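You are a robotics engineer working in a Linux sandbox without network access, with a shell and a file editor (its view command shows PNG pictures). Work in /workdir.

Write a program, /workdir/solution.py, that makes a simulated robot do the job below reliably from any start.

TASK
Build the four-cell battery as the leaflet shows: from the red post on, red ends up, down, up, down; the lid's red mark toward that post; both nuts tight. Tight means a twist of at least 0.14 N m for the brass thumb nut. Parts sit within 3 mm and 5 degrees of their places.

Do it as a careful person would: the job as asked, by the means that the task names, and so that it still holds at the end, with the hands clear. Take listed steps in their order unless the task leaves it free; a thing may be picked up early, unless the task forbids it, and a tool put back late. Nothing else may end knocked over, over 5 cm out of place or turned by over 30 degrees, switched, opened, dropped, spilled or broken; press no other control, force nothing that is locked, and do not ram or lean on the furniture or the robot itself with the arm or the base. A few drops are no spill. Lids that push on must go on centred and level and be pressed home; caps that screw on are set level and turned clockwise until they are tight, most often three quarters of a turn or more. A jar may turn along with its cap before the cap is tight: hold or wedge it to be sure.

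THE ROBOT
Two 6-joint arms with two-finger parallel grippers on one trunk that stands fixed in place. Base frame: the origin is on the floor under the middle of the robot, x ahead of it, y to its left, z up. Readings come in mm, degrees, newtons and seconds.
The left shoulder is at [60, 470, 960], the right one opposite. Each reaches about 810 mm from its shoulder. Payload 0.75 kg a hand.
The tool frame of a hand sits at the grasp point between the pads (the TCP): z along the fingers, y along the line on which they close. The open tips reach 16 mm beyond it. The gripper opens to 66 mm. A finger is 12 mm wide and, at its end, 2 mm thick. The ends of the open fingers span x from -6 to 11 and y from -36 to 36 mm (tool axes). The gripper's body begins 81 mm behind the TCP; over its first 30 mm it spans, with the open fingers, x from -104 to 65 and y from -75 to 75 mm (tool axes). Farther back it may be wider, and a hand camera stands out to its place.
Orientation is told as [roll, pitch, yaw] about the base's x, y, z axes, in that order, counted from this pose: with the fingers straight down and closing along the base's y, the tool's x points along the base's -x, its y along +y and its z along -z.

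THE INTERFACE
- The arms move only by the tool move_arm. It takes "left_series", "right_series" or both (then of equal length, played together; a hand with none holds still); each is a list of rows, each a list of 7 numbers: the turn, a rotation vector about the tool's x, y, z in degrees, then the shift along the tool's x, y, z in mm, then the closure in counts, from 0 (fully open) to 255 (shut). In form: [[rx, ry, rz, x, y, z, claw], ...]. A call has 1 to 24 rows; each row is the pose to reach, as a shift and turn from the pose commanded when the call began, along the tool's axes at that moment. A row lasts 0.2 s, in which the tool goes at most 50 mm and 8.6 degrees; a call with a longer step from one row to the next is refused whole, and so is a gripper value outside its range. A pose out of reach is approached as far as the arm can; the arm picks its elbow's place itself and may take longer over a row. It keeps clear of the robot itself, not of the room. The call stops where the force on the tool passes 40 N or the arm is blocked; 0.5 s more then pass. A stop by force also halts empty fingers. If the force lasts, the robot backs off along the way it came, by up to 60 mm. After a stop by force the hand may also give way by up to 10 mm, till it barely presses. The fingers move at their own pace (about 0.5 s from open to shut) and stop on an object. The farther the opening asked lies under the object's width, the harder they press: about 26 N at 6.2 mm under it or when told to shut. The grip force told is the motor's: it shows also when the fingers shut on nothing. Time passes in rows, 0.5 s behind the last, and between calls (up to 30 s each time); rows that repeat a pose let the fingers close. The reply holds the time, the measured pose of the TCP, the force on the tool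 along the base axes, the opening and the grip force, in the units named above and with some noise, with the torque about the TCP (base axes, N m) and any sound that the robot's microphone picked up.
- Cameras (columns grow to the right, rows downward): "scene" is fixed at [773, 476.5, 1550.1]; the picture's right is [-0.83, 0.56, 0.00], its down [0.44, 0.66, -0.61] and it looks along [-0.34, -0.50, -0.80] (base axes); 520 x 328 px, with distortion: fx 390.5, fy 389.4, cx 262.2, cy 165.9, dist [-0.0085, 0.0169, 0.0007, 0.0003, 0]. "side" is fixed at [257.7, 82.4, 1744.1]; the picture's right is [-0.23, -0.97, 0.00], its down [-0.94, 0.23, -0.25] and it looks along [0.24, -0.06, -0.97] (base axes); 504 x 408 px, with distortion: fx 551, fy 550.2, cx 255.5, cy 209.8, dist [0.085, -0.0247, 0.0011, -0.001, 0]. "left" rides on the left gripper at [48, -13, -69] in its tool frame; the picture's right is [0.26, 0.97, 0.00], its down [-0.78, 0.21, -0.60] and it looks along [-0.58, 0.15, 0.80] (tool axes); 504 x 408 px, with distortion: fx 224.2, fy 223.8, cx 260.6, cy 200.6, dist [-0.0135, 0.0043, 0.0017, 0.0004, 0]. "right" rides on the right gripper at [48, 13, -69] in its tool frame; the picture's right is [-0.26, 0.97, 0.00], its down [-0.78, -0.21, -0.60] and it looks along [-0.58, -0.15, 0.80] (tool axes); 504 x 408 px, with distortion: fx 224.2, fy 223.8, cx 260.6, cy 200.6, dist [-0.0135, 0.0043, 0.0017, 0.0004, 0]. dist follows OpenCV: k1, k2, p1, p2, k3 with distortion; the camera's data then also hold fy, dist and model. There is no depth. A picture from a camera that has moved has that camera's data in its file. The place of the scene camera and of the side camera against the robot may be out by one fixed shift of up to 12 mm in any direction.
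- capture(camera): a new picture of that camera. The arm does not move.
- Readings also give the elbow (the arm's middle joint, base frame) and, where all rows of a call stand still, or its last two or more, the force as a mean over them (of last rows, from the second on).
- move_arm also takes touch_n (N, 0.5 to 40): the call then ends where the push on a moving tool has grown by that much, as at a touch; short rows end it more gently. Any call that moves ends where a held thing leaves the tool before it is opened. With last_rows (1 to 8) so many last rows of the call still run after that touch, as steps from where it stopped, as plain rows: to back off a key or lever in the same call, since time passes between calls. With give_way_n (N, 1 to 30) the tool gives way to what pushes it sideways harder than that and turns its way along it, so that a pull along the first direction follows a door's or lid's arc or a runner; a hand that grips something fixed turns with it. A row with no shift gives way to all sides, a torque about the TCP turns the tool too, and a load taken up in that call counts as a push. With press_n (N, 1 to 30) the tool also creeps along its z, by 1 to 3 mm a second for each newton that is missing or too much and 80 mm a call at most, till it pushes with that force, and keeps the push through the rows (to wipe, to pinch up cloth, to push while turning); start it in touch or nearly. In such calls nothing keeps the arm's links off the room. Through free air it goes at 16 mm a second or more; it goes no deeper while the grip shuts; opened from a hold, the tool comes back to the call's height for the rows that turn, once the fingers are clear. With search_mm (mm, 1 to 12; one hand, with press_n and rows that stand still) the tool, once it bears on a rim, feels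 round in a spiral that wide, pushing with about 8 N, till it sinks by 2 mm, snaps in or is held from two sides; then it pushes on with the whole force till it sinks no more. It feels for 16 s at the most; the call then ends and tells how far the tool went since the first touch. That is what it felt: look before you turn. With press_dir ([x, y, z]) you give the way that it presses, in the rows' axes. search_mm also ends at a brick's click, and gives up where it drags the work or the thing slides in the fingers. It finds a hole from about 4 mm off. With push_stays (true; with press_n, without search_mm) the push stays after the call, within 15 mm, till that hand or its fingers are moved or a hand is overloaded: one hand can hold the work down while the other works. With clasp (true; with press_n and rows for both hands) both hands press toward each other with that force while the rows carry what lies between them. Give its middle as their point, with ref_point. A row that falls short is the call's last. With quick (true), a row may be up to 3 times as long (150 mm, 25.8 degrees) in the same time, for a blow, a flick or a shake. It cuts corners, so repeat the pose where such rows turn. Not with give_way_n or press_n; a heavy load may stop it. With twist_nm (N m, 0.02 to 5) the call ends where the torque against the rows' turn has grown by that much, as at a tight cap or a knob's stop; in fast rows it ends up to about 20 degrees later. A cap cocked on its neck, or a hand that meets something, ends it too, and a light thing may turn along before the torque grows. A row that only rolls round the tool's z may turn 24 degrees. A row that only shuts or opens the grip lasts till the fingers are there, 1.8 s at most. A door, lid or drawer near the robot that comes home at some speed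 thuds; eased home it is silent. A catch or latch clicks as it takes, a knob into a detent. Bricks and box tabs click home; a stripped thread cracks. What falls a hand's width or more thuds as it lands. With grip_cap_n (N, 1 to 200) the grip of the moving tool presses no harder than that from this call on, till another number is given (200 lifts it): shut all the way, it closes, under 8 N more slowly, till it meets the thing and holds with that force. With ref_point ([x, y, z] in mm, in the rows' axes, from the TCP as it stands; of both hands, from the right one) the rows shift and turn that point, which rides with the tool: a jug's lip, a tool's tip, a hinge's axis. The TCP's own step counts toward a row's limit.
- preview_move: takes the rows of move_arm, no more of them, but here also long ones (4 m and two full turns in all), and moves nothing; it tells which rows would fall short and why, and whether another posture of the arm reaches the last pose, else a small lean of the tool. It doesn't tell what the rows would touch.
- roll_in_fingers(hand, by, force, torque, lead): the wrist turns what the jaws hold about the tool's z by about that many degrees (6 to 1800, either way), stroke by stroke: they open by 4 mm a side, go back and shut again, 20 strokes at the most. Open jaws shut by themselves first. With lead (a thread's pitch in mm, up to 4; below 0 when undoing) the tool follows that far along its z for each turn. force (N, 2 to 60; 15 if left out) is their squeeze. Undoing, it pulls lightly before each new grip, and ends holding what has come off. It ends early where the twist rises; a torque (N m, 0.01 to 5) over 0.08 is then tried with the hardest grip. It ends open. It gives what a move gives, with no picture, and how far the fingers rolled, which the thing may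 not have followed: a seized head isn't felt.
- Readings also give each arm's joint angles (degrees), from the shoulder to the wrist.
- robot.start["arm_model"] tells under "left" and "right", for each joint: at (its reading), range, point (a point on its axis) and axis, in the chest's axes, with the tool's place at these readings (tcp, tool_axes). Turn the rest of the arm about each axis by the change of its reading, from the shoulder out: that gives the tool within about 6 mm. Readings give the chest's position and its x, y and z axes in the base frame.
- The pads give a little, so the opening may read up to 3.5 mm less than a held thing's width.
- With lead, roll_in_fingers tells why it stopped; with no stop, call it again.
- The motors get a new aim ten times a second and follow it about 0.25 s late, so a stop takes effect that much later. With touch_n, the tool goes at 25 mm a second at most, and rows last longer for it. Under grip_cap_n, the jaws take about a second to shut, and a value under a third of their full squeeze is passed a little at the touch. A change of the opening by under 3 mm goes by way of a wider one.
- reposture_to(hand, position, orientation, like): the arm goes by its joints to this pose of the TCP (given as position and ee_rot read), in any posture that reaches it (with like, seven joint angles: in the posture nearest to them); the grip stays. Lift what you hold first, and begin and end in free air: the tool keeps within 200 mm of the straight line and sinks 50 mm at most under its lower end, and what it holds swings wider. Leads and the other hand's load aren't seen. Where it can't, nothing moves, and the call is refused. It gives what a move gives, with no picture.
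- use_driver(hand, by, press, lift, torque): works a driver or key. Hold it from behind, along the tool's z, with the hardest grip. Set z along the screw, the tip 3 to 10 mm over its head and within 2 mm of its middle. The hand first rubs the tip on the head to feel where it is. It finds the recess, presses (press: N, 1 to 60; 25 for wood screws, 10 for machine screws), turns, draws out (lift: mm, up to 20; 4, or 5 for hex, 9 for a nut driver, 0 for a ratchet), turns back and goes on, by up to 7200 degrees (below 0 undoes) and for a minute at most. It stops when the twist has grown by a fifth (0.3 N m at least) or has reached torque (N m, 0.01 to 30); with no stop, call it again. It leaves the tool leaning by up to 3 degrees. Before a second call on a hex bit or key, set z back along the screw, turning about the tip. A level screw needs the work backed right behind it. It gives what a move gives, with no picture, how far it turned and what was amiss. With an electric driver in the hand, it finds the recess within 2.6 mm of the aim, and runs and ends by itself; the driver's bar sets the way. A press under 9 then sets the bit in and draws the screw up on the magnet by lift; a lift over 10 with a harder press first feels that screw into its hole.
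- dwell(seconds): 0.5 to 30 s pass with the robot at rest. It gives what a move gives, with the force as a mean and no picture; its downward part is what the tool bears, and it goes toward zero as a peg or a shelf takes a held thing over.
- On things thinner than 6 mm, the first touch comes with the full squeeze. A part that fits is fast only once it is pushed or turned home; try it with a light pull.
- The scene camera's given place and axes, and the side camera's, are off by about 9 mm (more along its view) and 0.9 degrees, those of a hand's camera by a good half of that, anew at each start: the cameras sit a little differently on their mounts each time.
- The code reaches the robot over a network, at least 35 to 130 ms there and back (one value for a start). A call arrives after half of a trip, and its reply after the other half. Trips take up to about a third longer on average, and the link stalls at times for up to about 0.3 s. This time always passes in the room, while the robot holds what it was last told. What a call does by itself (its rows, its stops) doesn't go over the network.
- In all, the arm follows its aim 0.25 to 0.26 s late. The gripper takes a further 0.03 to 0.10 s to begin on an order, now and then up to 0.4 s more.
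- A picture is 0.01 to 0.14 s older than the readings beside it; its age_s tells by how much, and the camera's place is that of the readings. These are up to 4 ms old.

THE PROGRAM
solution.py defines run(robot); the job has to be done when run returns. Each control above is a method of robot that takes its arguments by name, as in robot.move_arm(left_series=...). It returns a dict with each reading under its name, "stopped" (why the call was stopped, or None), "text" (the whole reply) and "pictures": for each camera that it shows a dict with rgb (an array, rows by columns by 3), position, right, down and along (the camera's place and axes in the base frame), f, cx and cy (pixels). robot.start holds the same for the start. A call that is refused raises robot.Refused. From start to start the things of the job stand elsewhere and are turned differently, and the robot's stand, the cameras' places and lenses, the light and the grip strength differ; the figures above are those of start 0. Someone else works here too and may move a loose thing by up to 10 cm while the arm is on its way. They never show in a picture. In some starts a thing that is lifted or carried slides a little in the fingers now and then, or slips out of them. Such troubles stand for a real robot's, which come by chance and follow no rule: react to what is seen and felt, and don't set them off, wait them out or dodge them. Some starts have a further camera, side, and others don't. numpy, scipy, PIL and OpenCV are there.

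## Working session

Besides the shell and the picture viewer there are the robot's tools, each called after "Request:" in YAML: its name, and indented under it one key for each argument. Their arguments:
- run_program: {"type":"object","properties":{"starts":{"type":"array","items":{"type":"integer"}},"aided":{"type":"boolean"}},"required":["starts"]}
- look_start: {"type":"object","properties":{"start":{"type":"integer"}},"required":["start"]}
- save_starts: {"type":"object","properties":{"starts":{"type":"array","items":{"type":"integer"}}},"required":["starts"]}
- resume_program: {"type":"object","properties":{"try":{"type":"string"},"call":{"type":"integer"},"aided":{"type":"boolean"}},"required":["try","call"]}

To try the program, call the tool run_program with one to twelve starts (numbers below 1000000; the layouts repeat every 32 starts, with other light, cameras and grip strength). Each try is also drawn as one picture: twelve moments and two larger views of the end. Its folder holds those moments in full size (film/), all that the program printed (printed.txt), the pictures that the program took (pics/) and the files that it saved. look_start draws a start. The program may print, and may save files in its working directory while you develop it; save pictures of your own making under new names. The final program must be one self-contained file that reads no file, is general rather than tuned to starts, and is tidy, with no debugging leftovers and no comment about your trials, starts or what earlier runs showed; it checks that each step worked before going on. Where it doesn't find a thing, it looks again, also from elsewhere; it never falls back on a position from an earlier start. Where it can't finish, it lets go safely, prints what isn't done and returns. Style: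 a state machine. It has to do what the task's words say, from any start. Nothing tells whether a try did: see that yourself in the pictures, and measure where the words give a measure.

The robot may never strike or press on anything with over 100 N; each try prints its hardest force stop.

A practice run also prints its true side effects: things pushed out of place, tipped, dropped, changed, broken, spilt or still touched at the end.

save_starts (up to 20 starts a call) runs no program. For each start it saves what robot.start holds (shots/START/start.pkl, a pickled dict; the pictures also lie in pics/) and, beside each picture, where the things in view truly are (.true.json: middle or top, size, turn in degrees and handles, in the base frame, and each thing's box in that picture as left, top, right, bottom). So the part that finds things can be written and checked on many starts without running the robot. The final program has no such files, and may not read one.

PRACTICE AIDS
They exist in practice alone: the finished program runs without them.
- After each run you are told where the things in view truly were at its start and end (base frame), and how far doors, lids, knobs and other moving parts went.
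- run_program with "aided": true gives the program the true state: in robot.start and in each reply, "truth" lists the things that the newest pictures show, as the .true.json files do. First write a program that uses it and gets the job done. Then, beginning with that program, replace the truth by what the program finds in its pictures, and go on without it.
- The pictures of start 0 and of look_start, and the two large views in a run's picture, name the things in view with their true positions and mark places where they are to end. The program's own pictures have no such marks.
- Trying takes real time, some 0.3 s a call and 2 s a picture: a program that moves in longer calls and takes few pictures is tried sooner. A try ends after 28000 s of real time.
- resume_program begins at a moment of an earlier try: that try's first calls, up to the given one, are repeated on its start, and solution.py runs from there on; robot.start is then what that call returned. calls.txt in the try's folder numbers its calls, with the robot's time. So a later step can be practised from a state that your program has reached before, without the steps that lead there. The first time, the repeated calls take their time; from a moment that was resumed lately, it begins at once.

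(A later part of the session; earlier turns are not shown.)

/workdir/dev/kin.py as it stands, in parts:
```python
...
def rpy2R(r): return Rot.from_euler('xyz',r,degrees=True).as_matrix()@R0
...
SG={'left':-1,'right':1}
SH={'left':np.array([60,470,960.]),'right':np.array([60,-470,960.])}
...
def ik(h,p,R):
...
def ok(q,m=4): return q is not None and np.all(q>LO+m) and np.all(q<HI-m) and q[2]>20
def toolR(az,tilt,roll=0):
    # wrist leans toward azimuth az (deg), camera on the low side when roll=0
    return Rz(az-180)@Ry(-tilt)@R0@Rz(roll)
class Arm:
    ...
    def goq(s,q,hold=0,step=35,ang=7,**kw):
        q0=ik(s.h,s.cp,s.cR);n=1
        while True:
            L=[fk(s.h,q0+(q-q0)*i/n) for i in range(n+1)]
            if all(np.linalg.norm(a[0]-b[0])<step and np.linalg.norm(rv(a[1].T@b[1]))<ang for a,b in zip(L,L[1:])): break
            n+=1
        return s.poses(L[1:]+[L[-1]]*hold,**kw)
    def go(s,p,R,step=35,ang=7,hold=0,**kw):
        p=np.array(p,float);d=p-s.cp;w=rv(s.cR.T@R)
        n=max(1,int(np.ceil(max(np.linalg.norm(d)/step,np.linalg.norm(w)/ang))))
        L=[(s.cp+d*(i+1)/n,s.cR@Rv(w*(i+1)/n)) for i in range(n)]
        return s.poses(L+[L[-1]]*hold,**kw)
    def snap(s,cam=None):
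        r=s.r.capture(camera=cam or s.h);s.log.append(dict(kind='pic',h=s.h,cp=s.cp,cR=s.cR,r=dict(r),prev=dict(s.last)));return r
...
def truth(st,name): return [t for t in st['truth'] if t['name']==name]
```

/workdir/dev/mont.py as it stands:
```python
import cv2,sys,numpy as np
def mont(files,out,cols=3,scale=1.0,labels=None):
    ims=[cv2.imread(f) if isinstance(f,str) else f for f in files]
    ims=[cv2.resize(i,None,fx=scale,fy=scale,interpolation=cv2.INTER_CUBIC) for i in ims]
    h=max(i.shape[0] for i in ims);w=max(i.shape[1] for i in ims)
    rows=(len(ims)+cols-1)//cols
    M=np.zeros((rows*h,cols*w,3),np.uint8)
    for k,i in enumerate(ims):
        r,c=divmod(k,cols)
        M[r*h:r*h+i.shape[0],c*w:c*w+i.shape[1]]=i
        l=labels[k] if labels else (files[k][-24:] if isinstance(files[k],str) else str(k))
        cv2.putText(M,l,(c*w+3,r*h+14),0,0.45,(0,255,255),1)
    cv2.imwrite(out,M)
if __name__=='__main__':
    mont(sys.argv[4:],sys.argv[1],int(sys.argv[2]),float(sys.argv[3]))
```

View /workdir/pics/a.png

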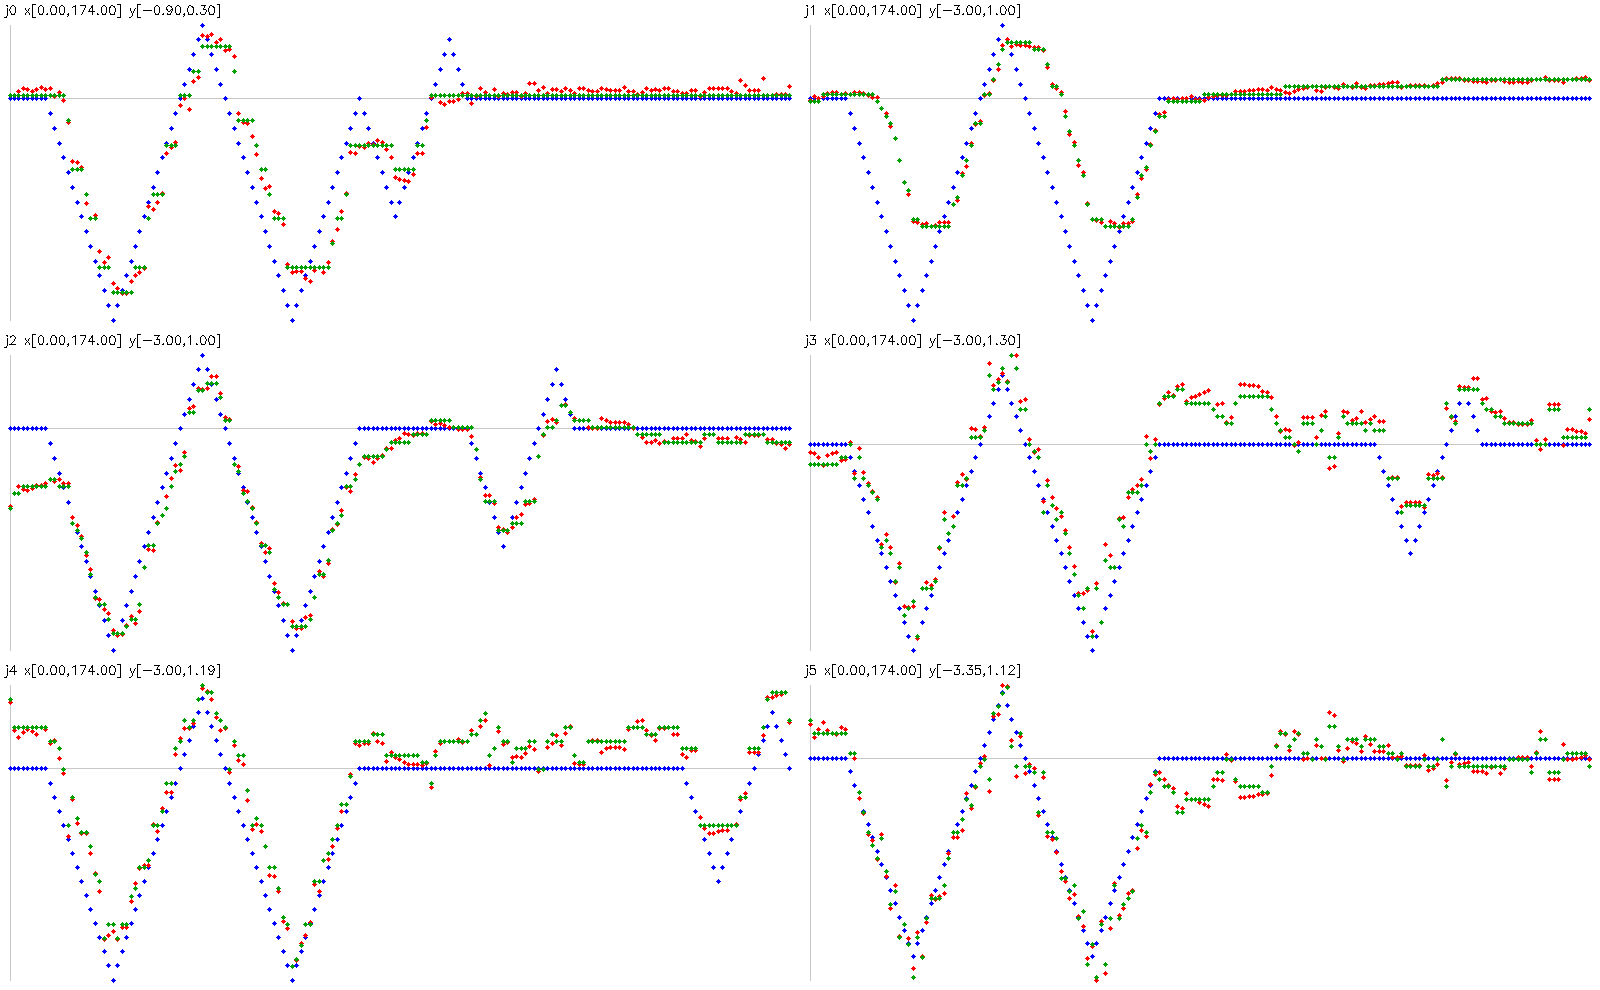

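```bash
cd /workdir; cat > dev/cam.py <<'E'
from kin import *
from mont import mont
def camR(p): 
    R=np.array([p['right'],p['down'],p['along']]).T;u,_,v=np.linalg.svd(R);return u@v
def proj(p,X,R=None,t=None):
    R=camR(p) if R is None else R;t=p['position'] if t is None else t
    c=(np.asarray(X,float)-t)@R;x=c[...,0]/c[...,2];y=c[...,1]/c[...,2];k1,k2,p1,p2,k3=p['dist'];r=x*x+y*y;f=1+k1*r+k2*r*r+k3*r**3
    return np.stack([p['f']*(x*f+2*p1*x*y+p2*(r+2*x*x))+p['cx'],p['fy']*(y*f+p1*(r+2*y*y)+2*p2*x*y)+p['cy']],-1),c[...,2]
def rect(cx,cy,a,b,z):
    c=np.array([[-a,-b],[a,-b],[a,b],[-a,b],[-a,-b]])+[cx,cy]
    return np.vstack([np.c_[np.linspace(c[i],c[i+1],30),np.full(30,z)] for i in range(4)])
def circ(cx,cy,r,z,n=24):
    a=np.linspace(0,2*np.pi,n);return np.c_[cx+r*np.cos(a),cy+r*np.sin(a),np.full(n,z)]
def draw(im,uv,z,s=1,col=(0,255,0)):
    for (u,v),d in zip(uv,z):
        if d>10 and abs(u)<1000 and abs(v)<1000: cv2.circle(im,(int((u+.5)*s*16-8),int((v+.5)*s*16-8)),8,col,-1,cv2.LINE_AA,4)
def pics(run):
    log=pickle.load(open(f'/workdir/runs/{run}/log.pkl','rb'))
    return [e for e in log if e['kind']=='pic']
E
cat > dev/t1.py <<'E'
from cam import *
P=pics('004_start7');H=np.array([535,10,759.])
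ims=[]
for e in [P[i] for i in (0,2,5,7,11,13,20,22,25,27,31,33)]:
    p=e['r']['pictures'][e['h']];im=p['rgb'][...,::-1].copy()
    for X in (rect(-10,0,75,290,0),rect(0,0,16,72,16),np.c_[np.zeros(20),np.full(20,62),np.linspace(16,96,20)],np.c_[np.zeros(20),np.full(20,-62),np.linspace(16,96,20)]):
        draw(im,*proj(p,X+H))
    ims.append(im)
mont(ims,'/workdir/pics/a.png',4,1)
E
python3 dev/t1.py
```

```text
(no output)
```

View /workdir/pics/a.png

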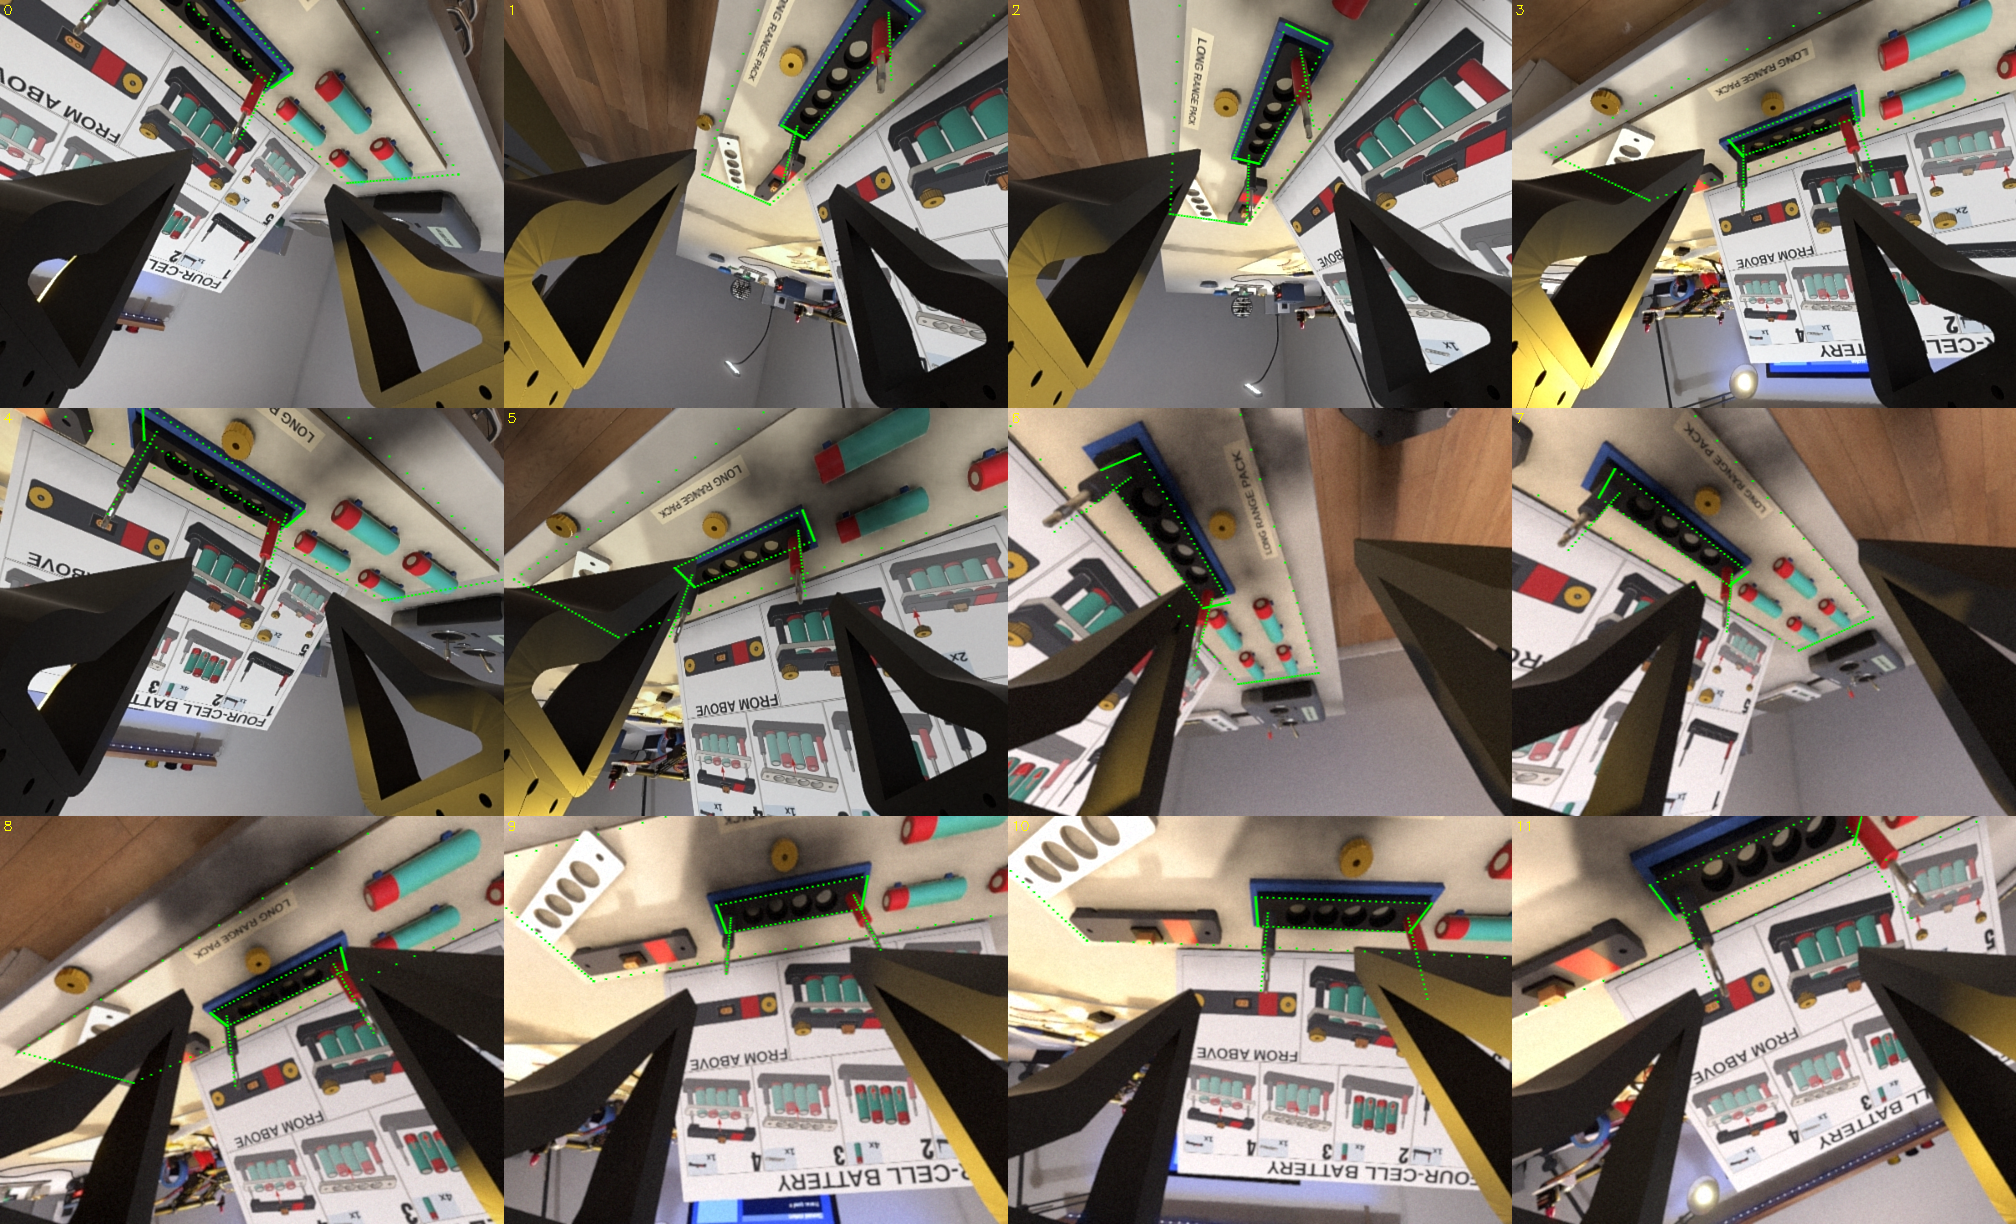

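```bash
cd /workdir; cat > dev/t2.py <<'E'
from cam import *
P=pics('004_start7')
ims=[]
for h in ('left',):
  for run in ('004_start7','004_start4'):
    S=np.array([e['r']['pictures'][h]['rgb'] for e in pics(run) if e['h']==h]).astype(float)
    m=(255*(S.mean(0)/255)**.5).astype(np.uint8)[...,::-1].copy()
    p=[e for e in pics(run) if e['h']==h][0];e=p;p=p['r']['pictures'][h]
    R=rpy2R(e['prev'][h+'_ee_rot']);t=np.array(e['prev'][h+'_position'])
    print(R.T@(p['position']-t),np.round(R.T@camR(p),3).T,p['f'],p['cx'],p['cy'],p['dist'])
    m=cv2.resize(m,None,fx=2,fy=2,interpolation=cv2.INTER_CUBIC)
    for y in (-33,33):
        for x in (-6,6):
            X=np.c_[np.full(20,x),np.full(20,y),np.linspace(16,-60,20)]
            draw(m,*proj(p,X@R.T+t),s=2,col=(0,255,0) if x>0 else (0,0,255))
    ims.append(m)
mont(ims,'/workdir/pics/a.png',2,1)
a=cv2.imread('/workdir/shots/4/pics/000_side.png')[0:200,90:260];b=cv2.imread('/workdir/shots/2/pics/000_side.png')[0:170,130:400]
g=lambda m:(255*(m/255)**.5).astype(np.uint8)
mont([g(a),g(b)],'/workdir/pics/b.png',2,3)
E
python3 dev/t2.py
```

```text
[ 46.83977456 -12.57716031 -68.3033715 ] [[ 0.255  0.967  0.001]
 [-0.776  0.206 -0.596]
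 [-0.576  0.151  0.803]] 224.2 260.6 200.6 [-0.0135  0.0043  0.0017  0.0004  0.    ]
[ 47.99244572 -11.36896641 -68.9338941 ] [[ 0.256  0.967 -0.002]
 [-0.775  0.204 -0.598]
 [-0.578  0.154  0.802]] 224.2 260.6 200.6 [-0.0135  0.0043  0.0017  0.0004  0.    ]
```

View /workdir/pics/a.png

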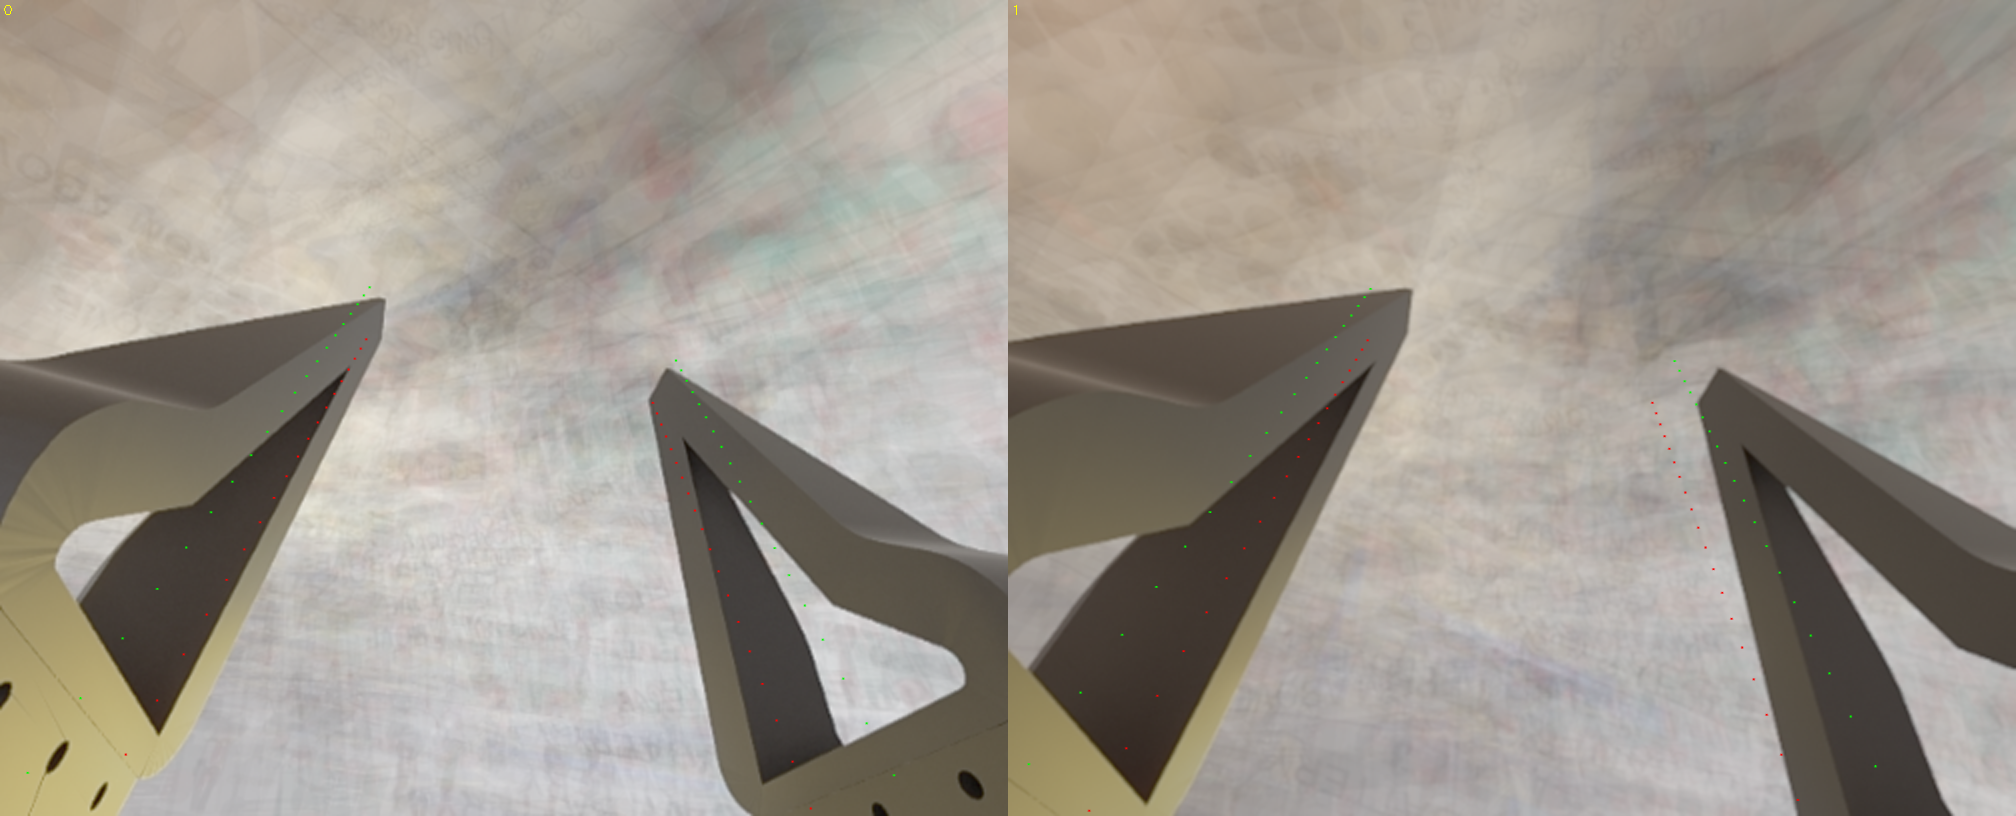

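View /workdir/pics/b.png

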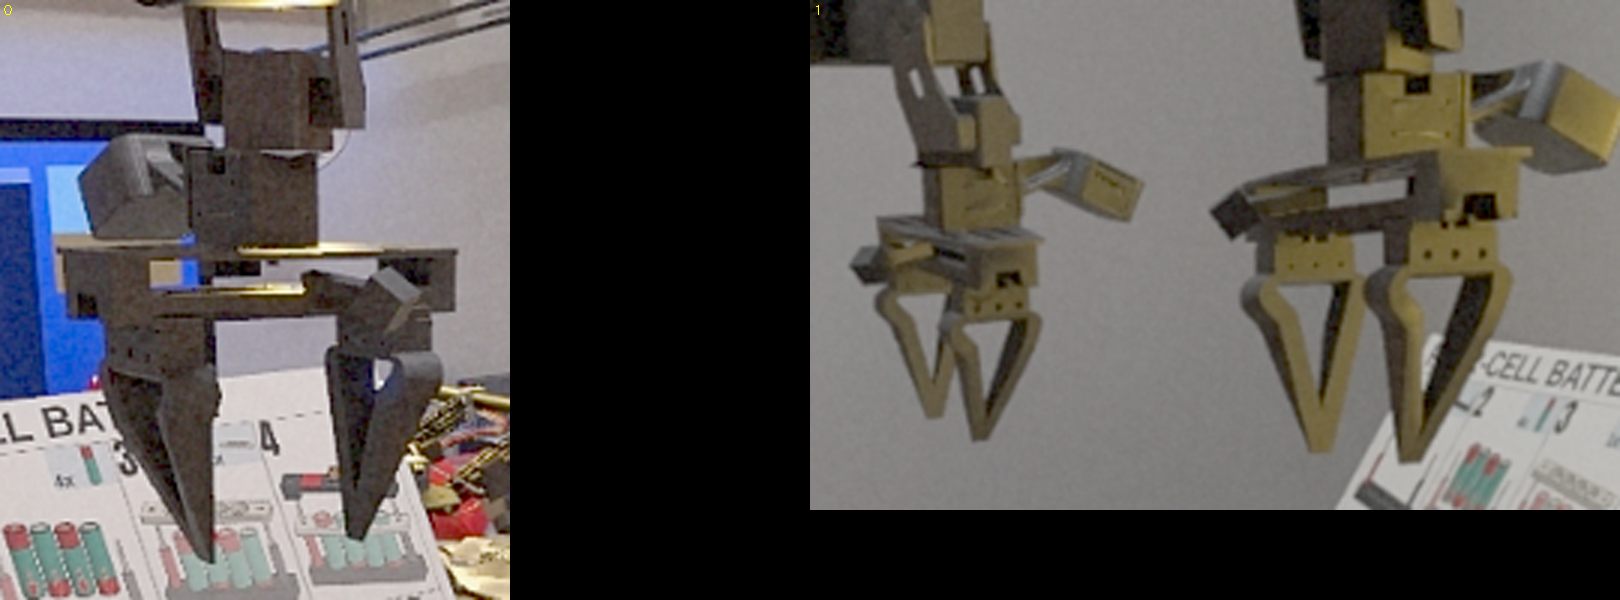

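```bash
cd /workdir; mkdir -p src; cat > src/a_geom.py <<'E'
import itertools

import cv2
import numpy as np
from scipy.spatial.transform import Rotation

# ----------------------------------------------------------------------------
# Poses are 4 x 4 matrices; lengths are in mm and angles in degrees.
# ----------------------------------------------------------------------------
X, Y, Z = np.eye(3)
DOWN = np.diag([-1.0, 1.0, -1.0])
norm = np.linalg.norm
inv = np.linalg.inv


def unit(v):
    v = np.asarray(v, float)
    return v / np.maximum(norm(v, axis=-1, keepdims=True), 1e-12)


def rot(vector):
    return cv2.Rodrigues(np.radians(np.asarray(vector, float)))[0]


def rotvec(R):
    return np.degrees(Rotation.from_matrix(R).as_rotvec())


def pose(t=(0, 0, 0), R=None):
    T = np.eye(4)
    T[:3, 3] = t
    if R is not None:
        T[:3, :3] = R
    return T


def apply(T, points):
    return np.asarray(points, float) @ T[:3, :3].T + T[:3, 3]


def motion(step, pivot):
    """The rigid motion that turns by step[3:] about the pivot and shifts by step[:3]."""
    R = rot(step[3:])
    return pose(pivot - R @ pivot + step[:3], R)


def turn(vector, pivot):
    return motion(np.r_[0.0, 0.0, 0.0, vector], np.asarray(pivot, float))


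def difference(A, B):
    """The shift and turn, along the base axes, that lead from pose A to pose B."""
    return np.r_[B[:3, 3] - A[:3, 3], rotvec(B[:3, :3] @ A[:3, :3].T)]


def blend(A, B, share):
    return motion(difference(A, B) * share, A[:3, 3]) @ A


def angle(a, b):
    return float(np.degrees(np.arccos(np.clip(unit(a) @ unit(b), -1, 1))))


def swing(a, b):
    """The shortest turn that takes direction a to direction b."""
    axis = np.cross(a, b)
    if norm(axis) < 1e-9:
        axis = np.cross(a, [0.3, 0.8, 0.5])
    return rot(unit(axis) * angle(a, b))


def heading(v):
    return float(np.degrees(np.arctan2(v[1], v[0])))


def wrap(degrees):
    return (degrees + 180.0) % 360.0 - 180.0


def spread(*sigmas):
    return np.diag(np.square(np.array(sigmas, float)))


E
cat > src/b_solids.py <<'E'
# ----------------------------------------------------------------------------
# Solids: they are traced to predict a picture, and measured to keep clear of.
# ----------------------------------------------------------------------------
PAINT = dict(cream=(205, 195, 165), table=(186, 182, 174), blue=(42, 66, 140), black=(30, 30, 33),
             red=(190, 36, 42), teal=(70, 178, 158), white=(244, 242, 238), grey=(72, 72, 78),
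             brass=(178, 134, 46), steel=(125, 120, 112), orange=(210, 130, 52), finger=(36, 34, 32),
             paper=(200, 200, 205), floor=(115, 85, 65))


def ring(x, y, z, radius):
    a = np.linspace(0, 2 * np.pi, int(np.clip(radius * 4, 12, 40)), endpoint=False)
    radial = np.c_[np.cos(a), np.sin(a), 0 * a]
    return [x, y, z] + radius * radial, np.cross(Z, radial)


def line(a, b):
    length = norm(b - a)
    count = int(np.clip(length / 1.5, 2, 110))
    share = (np.arange(count)[:, None] + 0.5) / count
    return a + share * (b - a), np.tile((b - a) / length, (count, 1))


def cross_circle(origin, rays, x, y, radius):
    """Where rays enter and leave an endless upright cylinder."""
    offset = origin[:2] - (x, y)
    a = np.maximum((rays[:, :2] ** 2).sum(1), 1e-12)
    b = rays[:, :2] @ offset
    square = b * b - a * (offset @ offset - radius ** 2)
    root = np.sqrt(np.maximum(square, 0))
    return np.where(square > 0, (-b - root) / a, np.inf), np.where(square > 0, (-b + root) / a, -np.inf)


class Solid:
    """A convex solid between two quadrangles, or an upright cylinder, with upright bores."""

    def __init__(self, paint, lower, upper, radius=None, bores=(), edges=True):
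        lower, upper = np.array(lower, float), np.array(upper, float)
        self.colour = np.array(PAINT[paint], float)
        self.radius, self.bores, self.edges = radius, bores, edges
        self.corners = np.vstack([lower, upper])
        self.middle = self.corners.mean(0)
        self.reach = norm(self.corners - self.middle, axis=1).max()
        self.bottom, self.top = lower[:, 2].min(), upper[:, 2].max()
        faces = [lower, upper]
        if radius:
            curves = [ring(*self.middle[:2], z, radius) for z in (self.bottom, self.top)]
        else:
            faces += [np.array([lower[i - 1], lower[i], upper[i], upper[i - 1]]) for i in range(4)]
            curves = [line(a[i - 1], a[i]) for a in (lower, upper) for i in range(4)]
            curves += [line(lower[i], upper[i]) for i in range(4)]
        curves += [ring(x, y, self.top, r) for x, y, r, _ in bores]
        self.curves = [np.vstack(part) for part in zip(*curves)]
        normals = unit([np.cross(f[2] - f[0], f[3] - f[1]) for f in faces])
        centres = np.array([f.mean(0) for f in faces])
        self.normals = normals * np.sign(((centres - self.middle) * normals).sum(1))[:, None]
        self.offsets = (self.normals * centres).sum(1)

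    def outline(self, eye):
        """Points and tangents of the edges, with a cylinder's flanks as seen from the eye."""
        curves = [self.curves]
        offset = eye[:2] - self.middle[:2]
        if self.radius and norm(offset) > self.radius:
            for side in (-1, 1):
                a = np.arctan2(offset[1], offset[0]) + side * np.arccos(self.radius / norm(offset))
                x, y = self.middle[:2] + self.radius * np.array([np.cos(a), np.sin(a)])
                curves.append(line(np.array([x, y, self.bottom]), np.array([x, y, self.top])))
        return [np.vstack(part) for part in zip(*curves)]

    def trace(self, origin, rays):
        """Distance along each ray, the normal that it meets, and whether it ends in a bore."""
        slope = rays @ self.normals.T
        slope[np.abs(slope) < 1e-12] = 1e-12
        cross = (self.offsets - self.normals @ origin) / slope
        entries = np.where(slope < 0, cross, -np.inf)
        near, far = entries.max(1), np.where(slope > 0, cross, np.inf).min(1)
        normal = self.normals[entries.argmax(1)]
        if self.radius:
            enter, leave = cross_circle(origin, rays, *self.middle[:2], self.radius)
            flank = (enter > near) & np.isfinite(enter)
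            normal[flank] = unit((origin + rays[flank] * enter[flank, None] - self.middle) * (1, 1, 0))
            near, far = np.maximum(near, enter), np.minimum(far, leave)
        sunk = np.zeros(len(rays), bool)
        for x, y, radius, floor in self.bores:
            enter, leave = cross_circle(origin, rays, x, y, radius)
            inside = (enter <= near) & (near < leave) & (origin[2] + near * rays[:, 2] > floor)
            ground = np.where(rays[:, 2] < 0, (floor - origin[2]) / np.minimum(rays[:, 2], -1e-12), np.inf)
            near = np.where(inside, np.minimum(leave, ground), near)
            sunk |= inside
        return np.where((near < far) & (near > 0), near, np.inf), normal, sunk

    def distance(self, points):
        """A lower bound of the points' distance from the solid; negative inside."""
        gaps = points @ self.normals.T - self.offsets
        if self.radius:
            gaps = np.c_[gaps, norm(points[:, :2] - self.middle[:2], axis=1) - self.radius]
        return gaps.max(1)


def quad(x0, x1, y0, y1, z):
    return [(x0, y0, z), (x1, y0, z), (x1, y1, z), (x0, y1, z)]


def box(paint, x, y, z, **options):
    return Solid(paint, quad(*x, *y, z[0]), quad(*x, *y, z[1]), **options)


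def rod(paint, radius, z, x=0.0, y=0.0, **options):
    return box(paint, (x - radius, x + radius), (y - radius, y + radius), z, radius=radius, **options)


class Body:
    """Solids that move together."""

    def __init__(self, solids, T=None):
        self.solids, self.T = solids, np.eye(4) if T is None else T

    @property
    def place(self):
        return self.T[:3, 3]

    @property
    def axis(self):
        return self.T[:3, 2]

    def at(self, T):
        return Body(self.solids, T)

    def distance(self, points):
        local = apply(inv(self.T), points)
        return np.min([solid.distance(local) for solid in self.solids], axis=0)


E
cat > src/c_view.py <<'E'
# ----------------------------------------------------------------------------
# Seeing: the edges that a set of bodies would show are matched to a picture.
# ----------------------------------------------------------------------------
def tint(rgb):
    """Colour on a scale where light matters little: logarithmic, with hue stressed."""
    level = np.log(np.asarray(rgb, np.float32) + 14)
    grey = level.mean(-1, keepdims=True)
    return 0.6 * grey + 1.6 * (level - grey)


def sample(image, uv):
    flat = uv.reshape(-1, 2).astype(np.float32)
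    padded = np.zeros((-(-len(flat) // 1024) * 1024, 2), np.float32)
    padded[:len(flat)] = flat
    values = cv2.remap(image, padded.reshape(-1, 1024, 2), None, cv2.INTER_LINEAR,
                       borderMode=cv2.BORDER_REPLICATE)
    return values.reshape(len(padded), -1)[:len(flat)].reshape(*uv.shape[:-1], -1)


def agreement(seen, expected):
    """How well a colour step that is seen agrees with the expected one, from 0 to 1."""
    size = np.sqrt((expected ** 2).sum(-1))
    along = np.maximum((seen * expected).sum(-1), 0) / size
    aligned = along ** 2 / ((seen ** 2).sum(-1) + 1e-4)
    return aligned * along ** 2 / (along ** 2 + (0.05 + 0.22 * size) ** 2)


class Edges:
    """Samples of visible edges: place, pixel, normal in the picture, expected colour step."""

    def __init__(self, points, uv, normal, step):
        self.points, self.uv, self.normal, self.step = points, uv, normal, step

    def __len__(self):
        return len(self.points)

    def __getitem__(self, keep):
        return Edges(self.points[keep], self.uv[keep], self.normal[keep], self.step[keep])


class Fit:
    """A rigid correction, how certain it is, and the share of edges that bear it out."""

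    def __init__(self, move, covariance, share, count):
        self.move, self.covariance, self.share, self.count = move, covariance, share, count


class View:
    """A picture with its camera."""

    def __init__(self, picture):
        self.rgb = np.asarray(picture["rgb"], np.float32)
        self.size = np.array(self.rgb.shape[1::-1])
        self.focal = np.array([picture["f"], picture.get("fy", picture["f"])], float)
        self.centre = np.array([picture["cx"], picture["cy"]], float)
        self.dist = np.array(picture.get("dist", np.zeros(5)), float)
        axes = np.array([picture["right"], picture["down"], picture["along"]], float).T
        self.told = pose(picture["position"], Rotation.from_matrix(axes).as_matrix())
        self.T = self.told.copy()
        self.tints = tint(cv2.GaussianBlur(self.rgb, (0, 0), 0.6))
        self.slopes = {}

    @property
    def eye(self):
        return self.T[:3, 3]

    def bend(self, xy):
        k1, k2, p1, p2, k3 = self.dist
        x, y = xy[..., 0], xy[..., 1]
        r = np.minimum(x * x + y * y, 4.0)
        gain = 1 + r * (k1 + r * (k2 + r * k3))
        return np.stack([x * gain + 2 * p1 * x * y + p2 * (r + 2 * x * x),
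                         y * gain + 2 * p2 * x * y + p1 * (r + 2 * y * y)], -1)

    def project(self, points):
        local = (np.asarray(points, float) - self.eye) @ self.T[:3, :3]
        xy = local[..., :2] / np.maximum(local[..., 2:], 1e-3)
        return np.where(local[..., 2:] > 10, self.bend(xy) * self.focal + self.centre, -1e4)

    def rays(self, uv):
        bent = (np.asarray(uv, float) - self.centre) / self.focal
        xy = bent.copy()
        for _ in range(4):
            xy += bent - self.bend(xy)
        return unit(np.concatenate([xy, np.ones_like(xy[..., :1])], -1)) @ self.T[:3, :3].T

    def on_level(self, uv, height):
        rays = self.rays(uv)
        return self.eye + rays * (height - self.eye[2]) / np.minimum(rays[..., 2:], -1e-3)

    def within(self, uv, margin=3):
        return ((uv > margin) & (uv < self.size - 1 - margin)).all(-1)

    def trace(self, bodies, uv):
        """For each pixel: the distance, the colour and the index of the body that it shows."""
        rays = self.rays(uv)
        depth, owner = np.full(len(rays), np.inf), np.full(len(rays), -1)
        colour = np.tile(np.array(PAINT["floor"], float), (len(rays), 1))
        for index, body in enumerate(bodies):
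            R = body.T[:3, :3]
            origin, local = (self.eye - body.place) @ R, rays @ R
            for solid in body.solids:
                offset = solid.middle - origin
                near = np.flatnonzero(offset @ offset - (local @ offset) ** 2 < solid.reach ** 2)
                if not len(near):
                    continue
                distance, normal, sunk = solid.trace(origin, local[near])
                first = distance < depth[near]
                shade = np.where(sunk, 0.45, 0.68 + 0.32 * np.maximum(normal @ R[2], 0))
                depth[near[first]], owner[near[first]] = distance[first], index
                colour[near[first]] = solid.colour * shade[first, None]
        return depth, colour, owner

    def edges(self, targets, others, spacing=3.0):
        """The edges of the targets that should show, with the other bodies about."""
        points, tangents = [], []
        for body in targets:
            eye = apply(inv(body.T), self.eye)
            for solid in body.solids:
                if solid.edges:
                    p, t = solid.outline(eye)
                    points.append(apply(body.T, p))
                    tangents.append(t @ body.T[:3, :3].T)
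        points, tangents = np.vstack(points), np.vstack(tangents)
        uv = self.project(points)
        along = unit(self.project(points + 0.1 * tangents) - uv)
        normal = np.c_[-along[:, 1], along[:, 0]]
        keep = self.within(uv)
        points, uv, normal = points[keep], uv[keep], normal[keep]
        count = len(points)
        probes = np.vstack([uv + normal * k for k in (-2.5, -0.4, 0.4, 2.5)])
        depth, colour, owner = (a.reshape(4, count, -1) for a in self.trace(targets + others, probes))
        distance = norm(points - self.eye, axis=1)[:, None]
        own = (np.abs(depth[1:3] - distance) < 1.5 + 0.012 * distance) & (owner[1:3] < len(targets))
        hidden = (depth < distance - 6) & (owner >= len(targets))
        colour = tint(colour)
        step = colour[2] - colour[1]
        steady = ((colour[3] - colour[0]) * step).sum(1) > 0.3 * (step ** 2).sum(1)
        keep = own.any(0)[:, 0] & ~hidden.any(0)[:, 0] & steady & (norm(step, axis=1) > 0.2)
        edges = Edges(points, uv, normal, step)[keep]
        cells = np.floor(edges.uv / spacing) @ (1, 4096)
        return edges[np.sort(np.unique(cells, return_index=True)[1])]

    def shifts(self, points, pivot):
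        """How the points' pixels move with a small shift and turn about the pivot."""
        uv = self.project(points)
        steps = np.eye(6) * 0.05
        return np.stack([self.project(apply(motion(s, pivot), points)) - uv for s in steps], -1) / 0.05

    def support(self, edges, uv, blur):
        """How well the picture shows these edges at each of several sets of pixels."""
        if blur not in self.slopes:
            smooth = cv2.GaussianBlur(self.tints, (0, 0), blur) * (0.31 * np.hypot(blur, 1.2))
            self.slopes[blur] = [cv2.Sobel(smooth, -1, 1 - k, k) for k in (0, 1)]
        normal = edges.normal.astype(np.float32)
        seen = sum(sample(self.slopes[blur][k], uv) * normal[:, k:k + 1] for k in (0, 1))
        return np.where(self.within(uv, 0), agreement(seen, edges.step.astype(np.float32)), 0.15).mean(-1)

    def search(self, edges, pivot, covariance):
        """The step within the covariance that best lays the edges on the picture."""
        random = np.random.default_rng(len(edges))
        edges = edges[random.permutation(len(edges))[:170]]
        shifts = self.shifts(edges.points, pivot)
        root = np.linalg.cholesky(covariance)
        shifts = (shifts @ root).reshape(-1, 6)
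        width = np.sqrt((shifts ** 2).sum(1).mean())
        draws = random.normal(size=(int(np.clip(20 * width ** 2, 200, 2400)), 6)) * 1.15
        draws[0] = 0
        for blur, jitter in ((2.4, 2.6), (2.4, 1.8), (1.2, 1.3), (1.2, 0.8), (1.2, 0.0)):
            uv = edges.uv + (draws @ shifts.T).reshape(len(draws), -1, 2)
            score = self.support(edges, uv, blur) - 0.004 * (draws ** 2).sum(1)
            best = draws[np.argsort(-score)[:24]]
            if not jitter:
                return root @ best[0]
            metric = shifts.T @ shifts / len(shifts) * 4 / jitter ** 2 + np.eye(6) * 3
            noise = random.normal(size=(12 * len(best), 6)) @ np.linalg.cholesky(inv(metric)).T
            draws = np.vstack([best, np.repeat(best, 12, axis=0) + noise])

    def match(self, edges, reach):
        """For each edge: how far along its normal the picture has it, and how plainly."""
        offsets = np.arange(-reach - 1.5, reach + 1.6, 0.5)
        along = np.c_[edges.normal[:, 1], -edges.normal[:, 0]]
        uv = edges.uv[:, None] + edges.normal[:, None] * offsets[:, None]
        profile = sum(sample(self.rgb, uv + k * along[:, None]) for k in (-1.2, 0, 1.2)) / 3
        after, before = (profile[:, 5:-1] + profile[:, 6:]) / 2, (profile[:, 1:-5] + profile[:, :-6]) / 2
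        offsets = offsets[3:-3]
        quality = agreement(tint(after) - tint(before), edges.step[:, None])
        rows = np.arange(len(edges))
        rough = (quality * np.exp(-0.5 * (offsets / reach) ** 2)).argmax(1)
        change = after - before
        sharp = (change * unit(change[rows, rough])[:, None]).sum(-1)
        peak = np.where(np.abs(offsets - offsets[rough, None]) <= 1.5, sharp, -1e9).argmax(1)
        inner = np.clip(peak, 1, len(offsets) - 2)
        a, b, c = (sharp[rows, inner + k] for k in (-1, 0, 1))
        found = (peak == inner) & (b >= a) & (b >= c)
        between = np.clip(0.5 * (a - c) / np.minimum(a - 2 * b + c, -1e-6), -0.5, 0.5)
        return offsets[inner] + 0.5 * between, quality[rows, inner] * found

    def fit(self, targets, others, pivot, covariance, search=True):
        """The motion of the targets, expected within the covariance, that the picture shows."""
        prior = inv(covariance)
        step, result = np.zeros(6), Fit(np.eye(4), covariance, 0.0, 0)
        for reach in ((0.0, 4.0, 3.0, 2.0) if search else (4.0, 3.0, 2.0)):
            move = motion(step, pivot)
            edges = self.edges([body.at(move @ body.T) for body in targets], others)
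            if len(edges) < 8:
                break
            if not reach:
                step = self.search(edges, pivot, covariance)
                continue
            offset, quality = self.match(edges, reach)
            slope = np.einsum("nk,nkj->nj", edges.normal, self.shifts(edges.points, pivot + step[:3]))
            trust = quality / (0.7 ** 2 * np.clip(len(edges) / 40, 2, 10))
            change = np.zeros(6)
            for scale in (0.5 * reach, 0.35 * reach, 0.25 * reach, 0.25 * reach):
                weight = trust / (1 + ((offset - slope @ change) / scale) ** 2) ** 1.5
                information = slope.T @ (slope * weight[:, None]) + prior
                change = np.linalg.solve(information, slope.T @ (weight * offset) - prior @ step)
            step = np.r_[step[:3] + change[:3], rotvec(rot(change[3:]) @ rot(step[3:]))]
            good = (np.abs(offset - slope @ change) < 1.0) & (quality > 0.2)
            result = Fit(motion(step, pivot), inv(information), good.mean(), int(good.sum()))
        return result


E
cat > dev/lib.py <<'E'
import sys,glob,pickle,json,time,os
sys.path.insert(0,'/workdir/dev')
from mont import mont
for f in sorted(glob.glob('/workdir/src/*.py')):
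    exec(compile(open(f).read(),f,'exec'))
np.set_printoptions(precision=2,suppress=True,linewidth=170)
def overlay(view,edges=None,s=2,gamma=.7,crop=None,reach=2.0):
    im=cv2.resize((255*(view.rgb/255)**gamma).astype(np.uint8)[...,::-1],None,fx=s,fy=s,interpolation=cv2.INTER_CUBIC)
    for e in (edges if isinstance(edges,list) else [edges]):
      if e is not None and len(e):
        o,q=view.match(e,reach)
        for (u,v),oo,qq in zip(e.uv,o,q):
            cv2.circle(im,(int((u+.5)*s*16-8),int((v+.5)*s*16-8)),12 if s>1.2 else 7,(0,255,0) if abs(oo)<1 and qq>.2 else (255,0,255),-1,cv2.LINE_AA,4)
    if crop is not None:
        c,w,h=crop;x0=int(np.clip(c[0]-w/2,0,view.size[0]-w));y0=int(np.clip(c[1]-h/2,0,view.size[1]-h))
        im=im[int(y0*s):int((y0+h)*s),int(x0*s):int((x0+w)*s)]
    return im
def render(view,bodies):
    u,v=np.meshgrid(np.arange(view.size[0]),np.arange(view.size[1]))
    d,c,o=view.trace(bodies,np.c_[u.ravel(),v.ravel()].astype(float))
    return c.reshape(view.size[1],view.size[0],3).astype(np.uint8)[...,::-1].copy()
def oldpics(run):
    return [e for e in pickle.load(open(f'/workdir/runs/{run}/log.pkl','rb')) if e['kind']=='pic']
def rpy(r): return Rotation.from_euler('xyz',r,degrees=True).as_matrix()@DOWN
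E
cat > dev/t3.py <<'E'
from lib import *
for h in ('left','right'):
    M=[]
    for s in range(32):
        st=pickle.load(open(f'shots/{s}/start.pkl','rb'));v=View(st['pictures'][h])
        C=inv(pose(st[h+'_position'],rpy(st[h+'_ee_rot'])))@v.told
        M.append(np.r_[C[:3,3],rotvec(C[:3,:3]),v.focal,v.centre])
    print(np.mean(M,0),np.std(M,0))
e=oldpics('004_start7')[3];print([k for k in e['r']])
E
python3 dev/t3.py
```

```text
[ 47.49 -12.64 -69.18 -31.16 -23.98  72.44 224.2  223.8  260.6  200.6 ] [1.02 1.13 0.16 0.06 0.07 0.04 0.   0.   0.   0.  ]
[ 47.84  12.75 -68.88 -25.66 -33.37 100.8  224.2  223.8  260.6  200.6 ] [0.35 0.41 0.19 0.05 0.07 0.04 0.   0.   0.   0.  ]
['stopped', 'text', 'taken', 'truth', 'pictures']
```

```bash
cd /workdir; cat > dev/t3.py <<'E'
from lib import *
for run in ('004_start7','004_start4'):
  for h in ('left','right'):
    M=[]
    for e in oldpics(run):
        if e['h']!=h: continue
        st=e['prev'];v=View(e['r']['pictures'][h])
        C=inv(pose(st[h+'_position'],rpy(st[h+'_ee_rot'])))@v.told
        M.append(np.r_[C[:3,3],rotvec(C[:3,:3])])
    print(np.mean(M,0),np.std(M,0))
for h in ('left','right'):
    M=[]
    for s in range(32):
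        st=pickle.load(open(f'shots/{s}/start.pkl','rb'));v=View(st['pictures'][h])
        C=inv(pose(st[h+'_position'],rpy(st[h+'_ee_rot'])))@v.told
        M.append(C[:3,3])
    print(np.array(M)[:12].T)
E
python3 dev/t3.py
```

```text
[ 47.52 -11.41 -68.91 -31.07 -24.04  72.46] [0.58 0.39 0.3  0.04 0.04 0.03]
[ 48.19  13.06 -69.05 -25.59 -33.4  100.87] [0.22 0.23 0.26 0.07 0.05 0.05]
[ 46.69 -12.08 -68.73 -31.17 -24.03  72.42] [0.45 0.44 0.31 0.05 0.03 0.04]
[ 47.72  12.96 -68.9  -25.65 -33.41 100.76] [0.32 0.27 0.21 0.05 0.06 0.04]
[[ 46.1   48.9   46.88  46.88  46.4   46.44  47.56  46.43  47.06  49.06  46.59  47.58]
 [-11.92 -11.85 -13.72 -11.54 -13.21 -12.72 -11.02 -11.87 -13.31 -11.61 -14.24 -13.76]
 [-68.79 -68.94 -69.29 -69.24 -69.4  -69.14 -69.12 -69.34 -69.46 -69.34 -68.99 -69.13]]
[[ 48.17  47.96  47.62  48.15  47.83  48.07  48.45  48.43  47.53  47.96  47.65  47.25]
 [ 13.35  12.22  13.14  12.97  13.15  13.31  12.39  13.    13.02  12.46  13.2   13.1 ]
 [-68.44 -69.14 -68.97 -68.89 -68.81 -68.89 -68.98 -69.25 -68.93 -68.8  -68.98 -68.87]]
```

```bash
cd /workdir; cat > dev/t4.py <<'E'
from lib import *
from scipy.optimize import least_squares
e=oldpics('004_start7')[0];v=View(e['r']['pictures']['left']);v.T=pose([48,-13,-69],rot([-31.16,-23.98,72.44]))
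A=np.array([(385,299),(381,340),(213,408),(348,368),(195,503),(160,735)])/2-.25
B=np.array([(668,368),(649,401),(855,535),(684,438),(835,603),(762,782)])/2-.25
def f(x):
    v.T[:3,3]=[48,x[0],-69];P=x[1:].reshape(-1,2)
    return np.r_[(v.project(np.c_[P[:,0],np.full(6,-33),P[:,1]])-A).ravel(),(v.project(np.c_[P[:,0],np.full(6,33),P[:,1]])-B).ravel()]
r=least_squares(f,np.r_[-13,np.zeros(12)]);print(r.x[0],r.x[1:].reshape(-1,2),r.fun)
def back(uv,y):
    d=v.rays(np.array(uv)/2-.25);return v.eye+d*(y-v.eye[1])/d[1]
print(back((175,745),-33),back((718,750),33),back((100,405),-33),back((50,445),-33),back((0,520),-33),back((960,555),33))
E
python3 dev/t4.py
```

```text
-13.003114066569546 [[  2.8   19.63]
 [ -7.45  19.92]
 [ 18.   -38.14]
 [ -1.21  -1.31]
 [ 10.87 -42.6 ]
 [-10.92 -53.59]] [-5.   -0.57 -4.41 -0.61  0.09  1.33 -2.77 -0.81  0.95 -0.13  4.22 -0.07 -2.47 -1.08 -2.19 -0.84  0.52 -1.54 -1.59 -0.09  0.55  0.53  2.63  1.74]
[-14.07 -33.   -53.54] [-18.68  33.   -48.03] [ 26.42 -33.   -48.09] [ 26.42 -33.   -51.58] [ 24.71 -33.   -55.14] [ 24.86  33.   -45.61]
```

```bash
cd /workdir; cat dev/kin.py > solution.py; cat >> solution.py <<'E'
def run(robot):
    st=robot.start;log=[]
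    H=np.array(truth(st,'cell holder')[0]['centre']);H[2]=759
    A={h:Arm(robot,h,log) for h in SG}
    park={h:ik(h,np.array([280,-SG[h]*400,1020.]),toolR(180,0)) for h in SG}
    for h in SG: A[h].goq(park[h])
    for h in SG:
        a=A[h]
        a.goq(ik(h,H+[-30,-SG[h]*215,75],toolR(180+SG[h]*40,8)),hold=1)
        for c in (0,70,130,180,255,0):
            a.claw=c;a.go(a.cp,a.cR,hold=3);a.snap();print(h,c,a.last[h+'_opening'])
    # close views of lid, spacer, nuts, cells
    a=A['right']
    for t in truth(st,'grey contact lid')+truth(st,'white spacer'):
        c=np.array(t['centre']);d=SH['right']-c;az=np.degrees(np.arctan2(d[1],d[0]))
        for da,tilt,back in ((-40,25,50),(30,35,40),(-10,5,10),(-60,40,50)):
            R=toolR(az+da,tilt);u=np.array([np.cos(np.radians(az+da)),np.sin(np.radians(az+da)),0])
            q=ik('right',c+u*back+[0,0,65],R)
            if ok(q): a.goq(q,hold=1);a.snap()
    a.go(a.cp+[0,0,100],a.cR);a.goq(park['right'])
    a=A['left']
    for t in truth(st,'teal cell')[1::2]:
        c=np.array(t['centre']);d=SH['left']-c;az=np.degrees(np.arctan2(d[1],d[0]))
        for da,tilt,back in ((-30,35,40),(30,35,40),(40,5,10)):
            R=toolR(az+da,tilt);u=np.array([np.cos(np.radians(az+da)),np.sin(np.radians(az+da)),0])
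            q=ik('left',c+u*back+[0,0,60],R)
            if ok(q): a.goq(q,hold=1);a.snap()
    a.go(a.cp+[0,0,100],a.cR);a.goq(park['left'])
    # the hands look at each other
    A['right'].goq(ik('right',np.array([380,-60,950.]),toolR(180,0)))
    a.goq(ik('left',np.array([380,130,980.]),toolR(90,50)),hold=1);a.snap()
    A['right'].goq(ik('right',np.array([380,-60,950.]),toolR(270,0)),hold=1);a.snap()
    pickle.dump(log,open('log.pkl','wb'))
E
```

```text
(no output)
```

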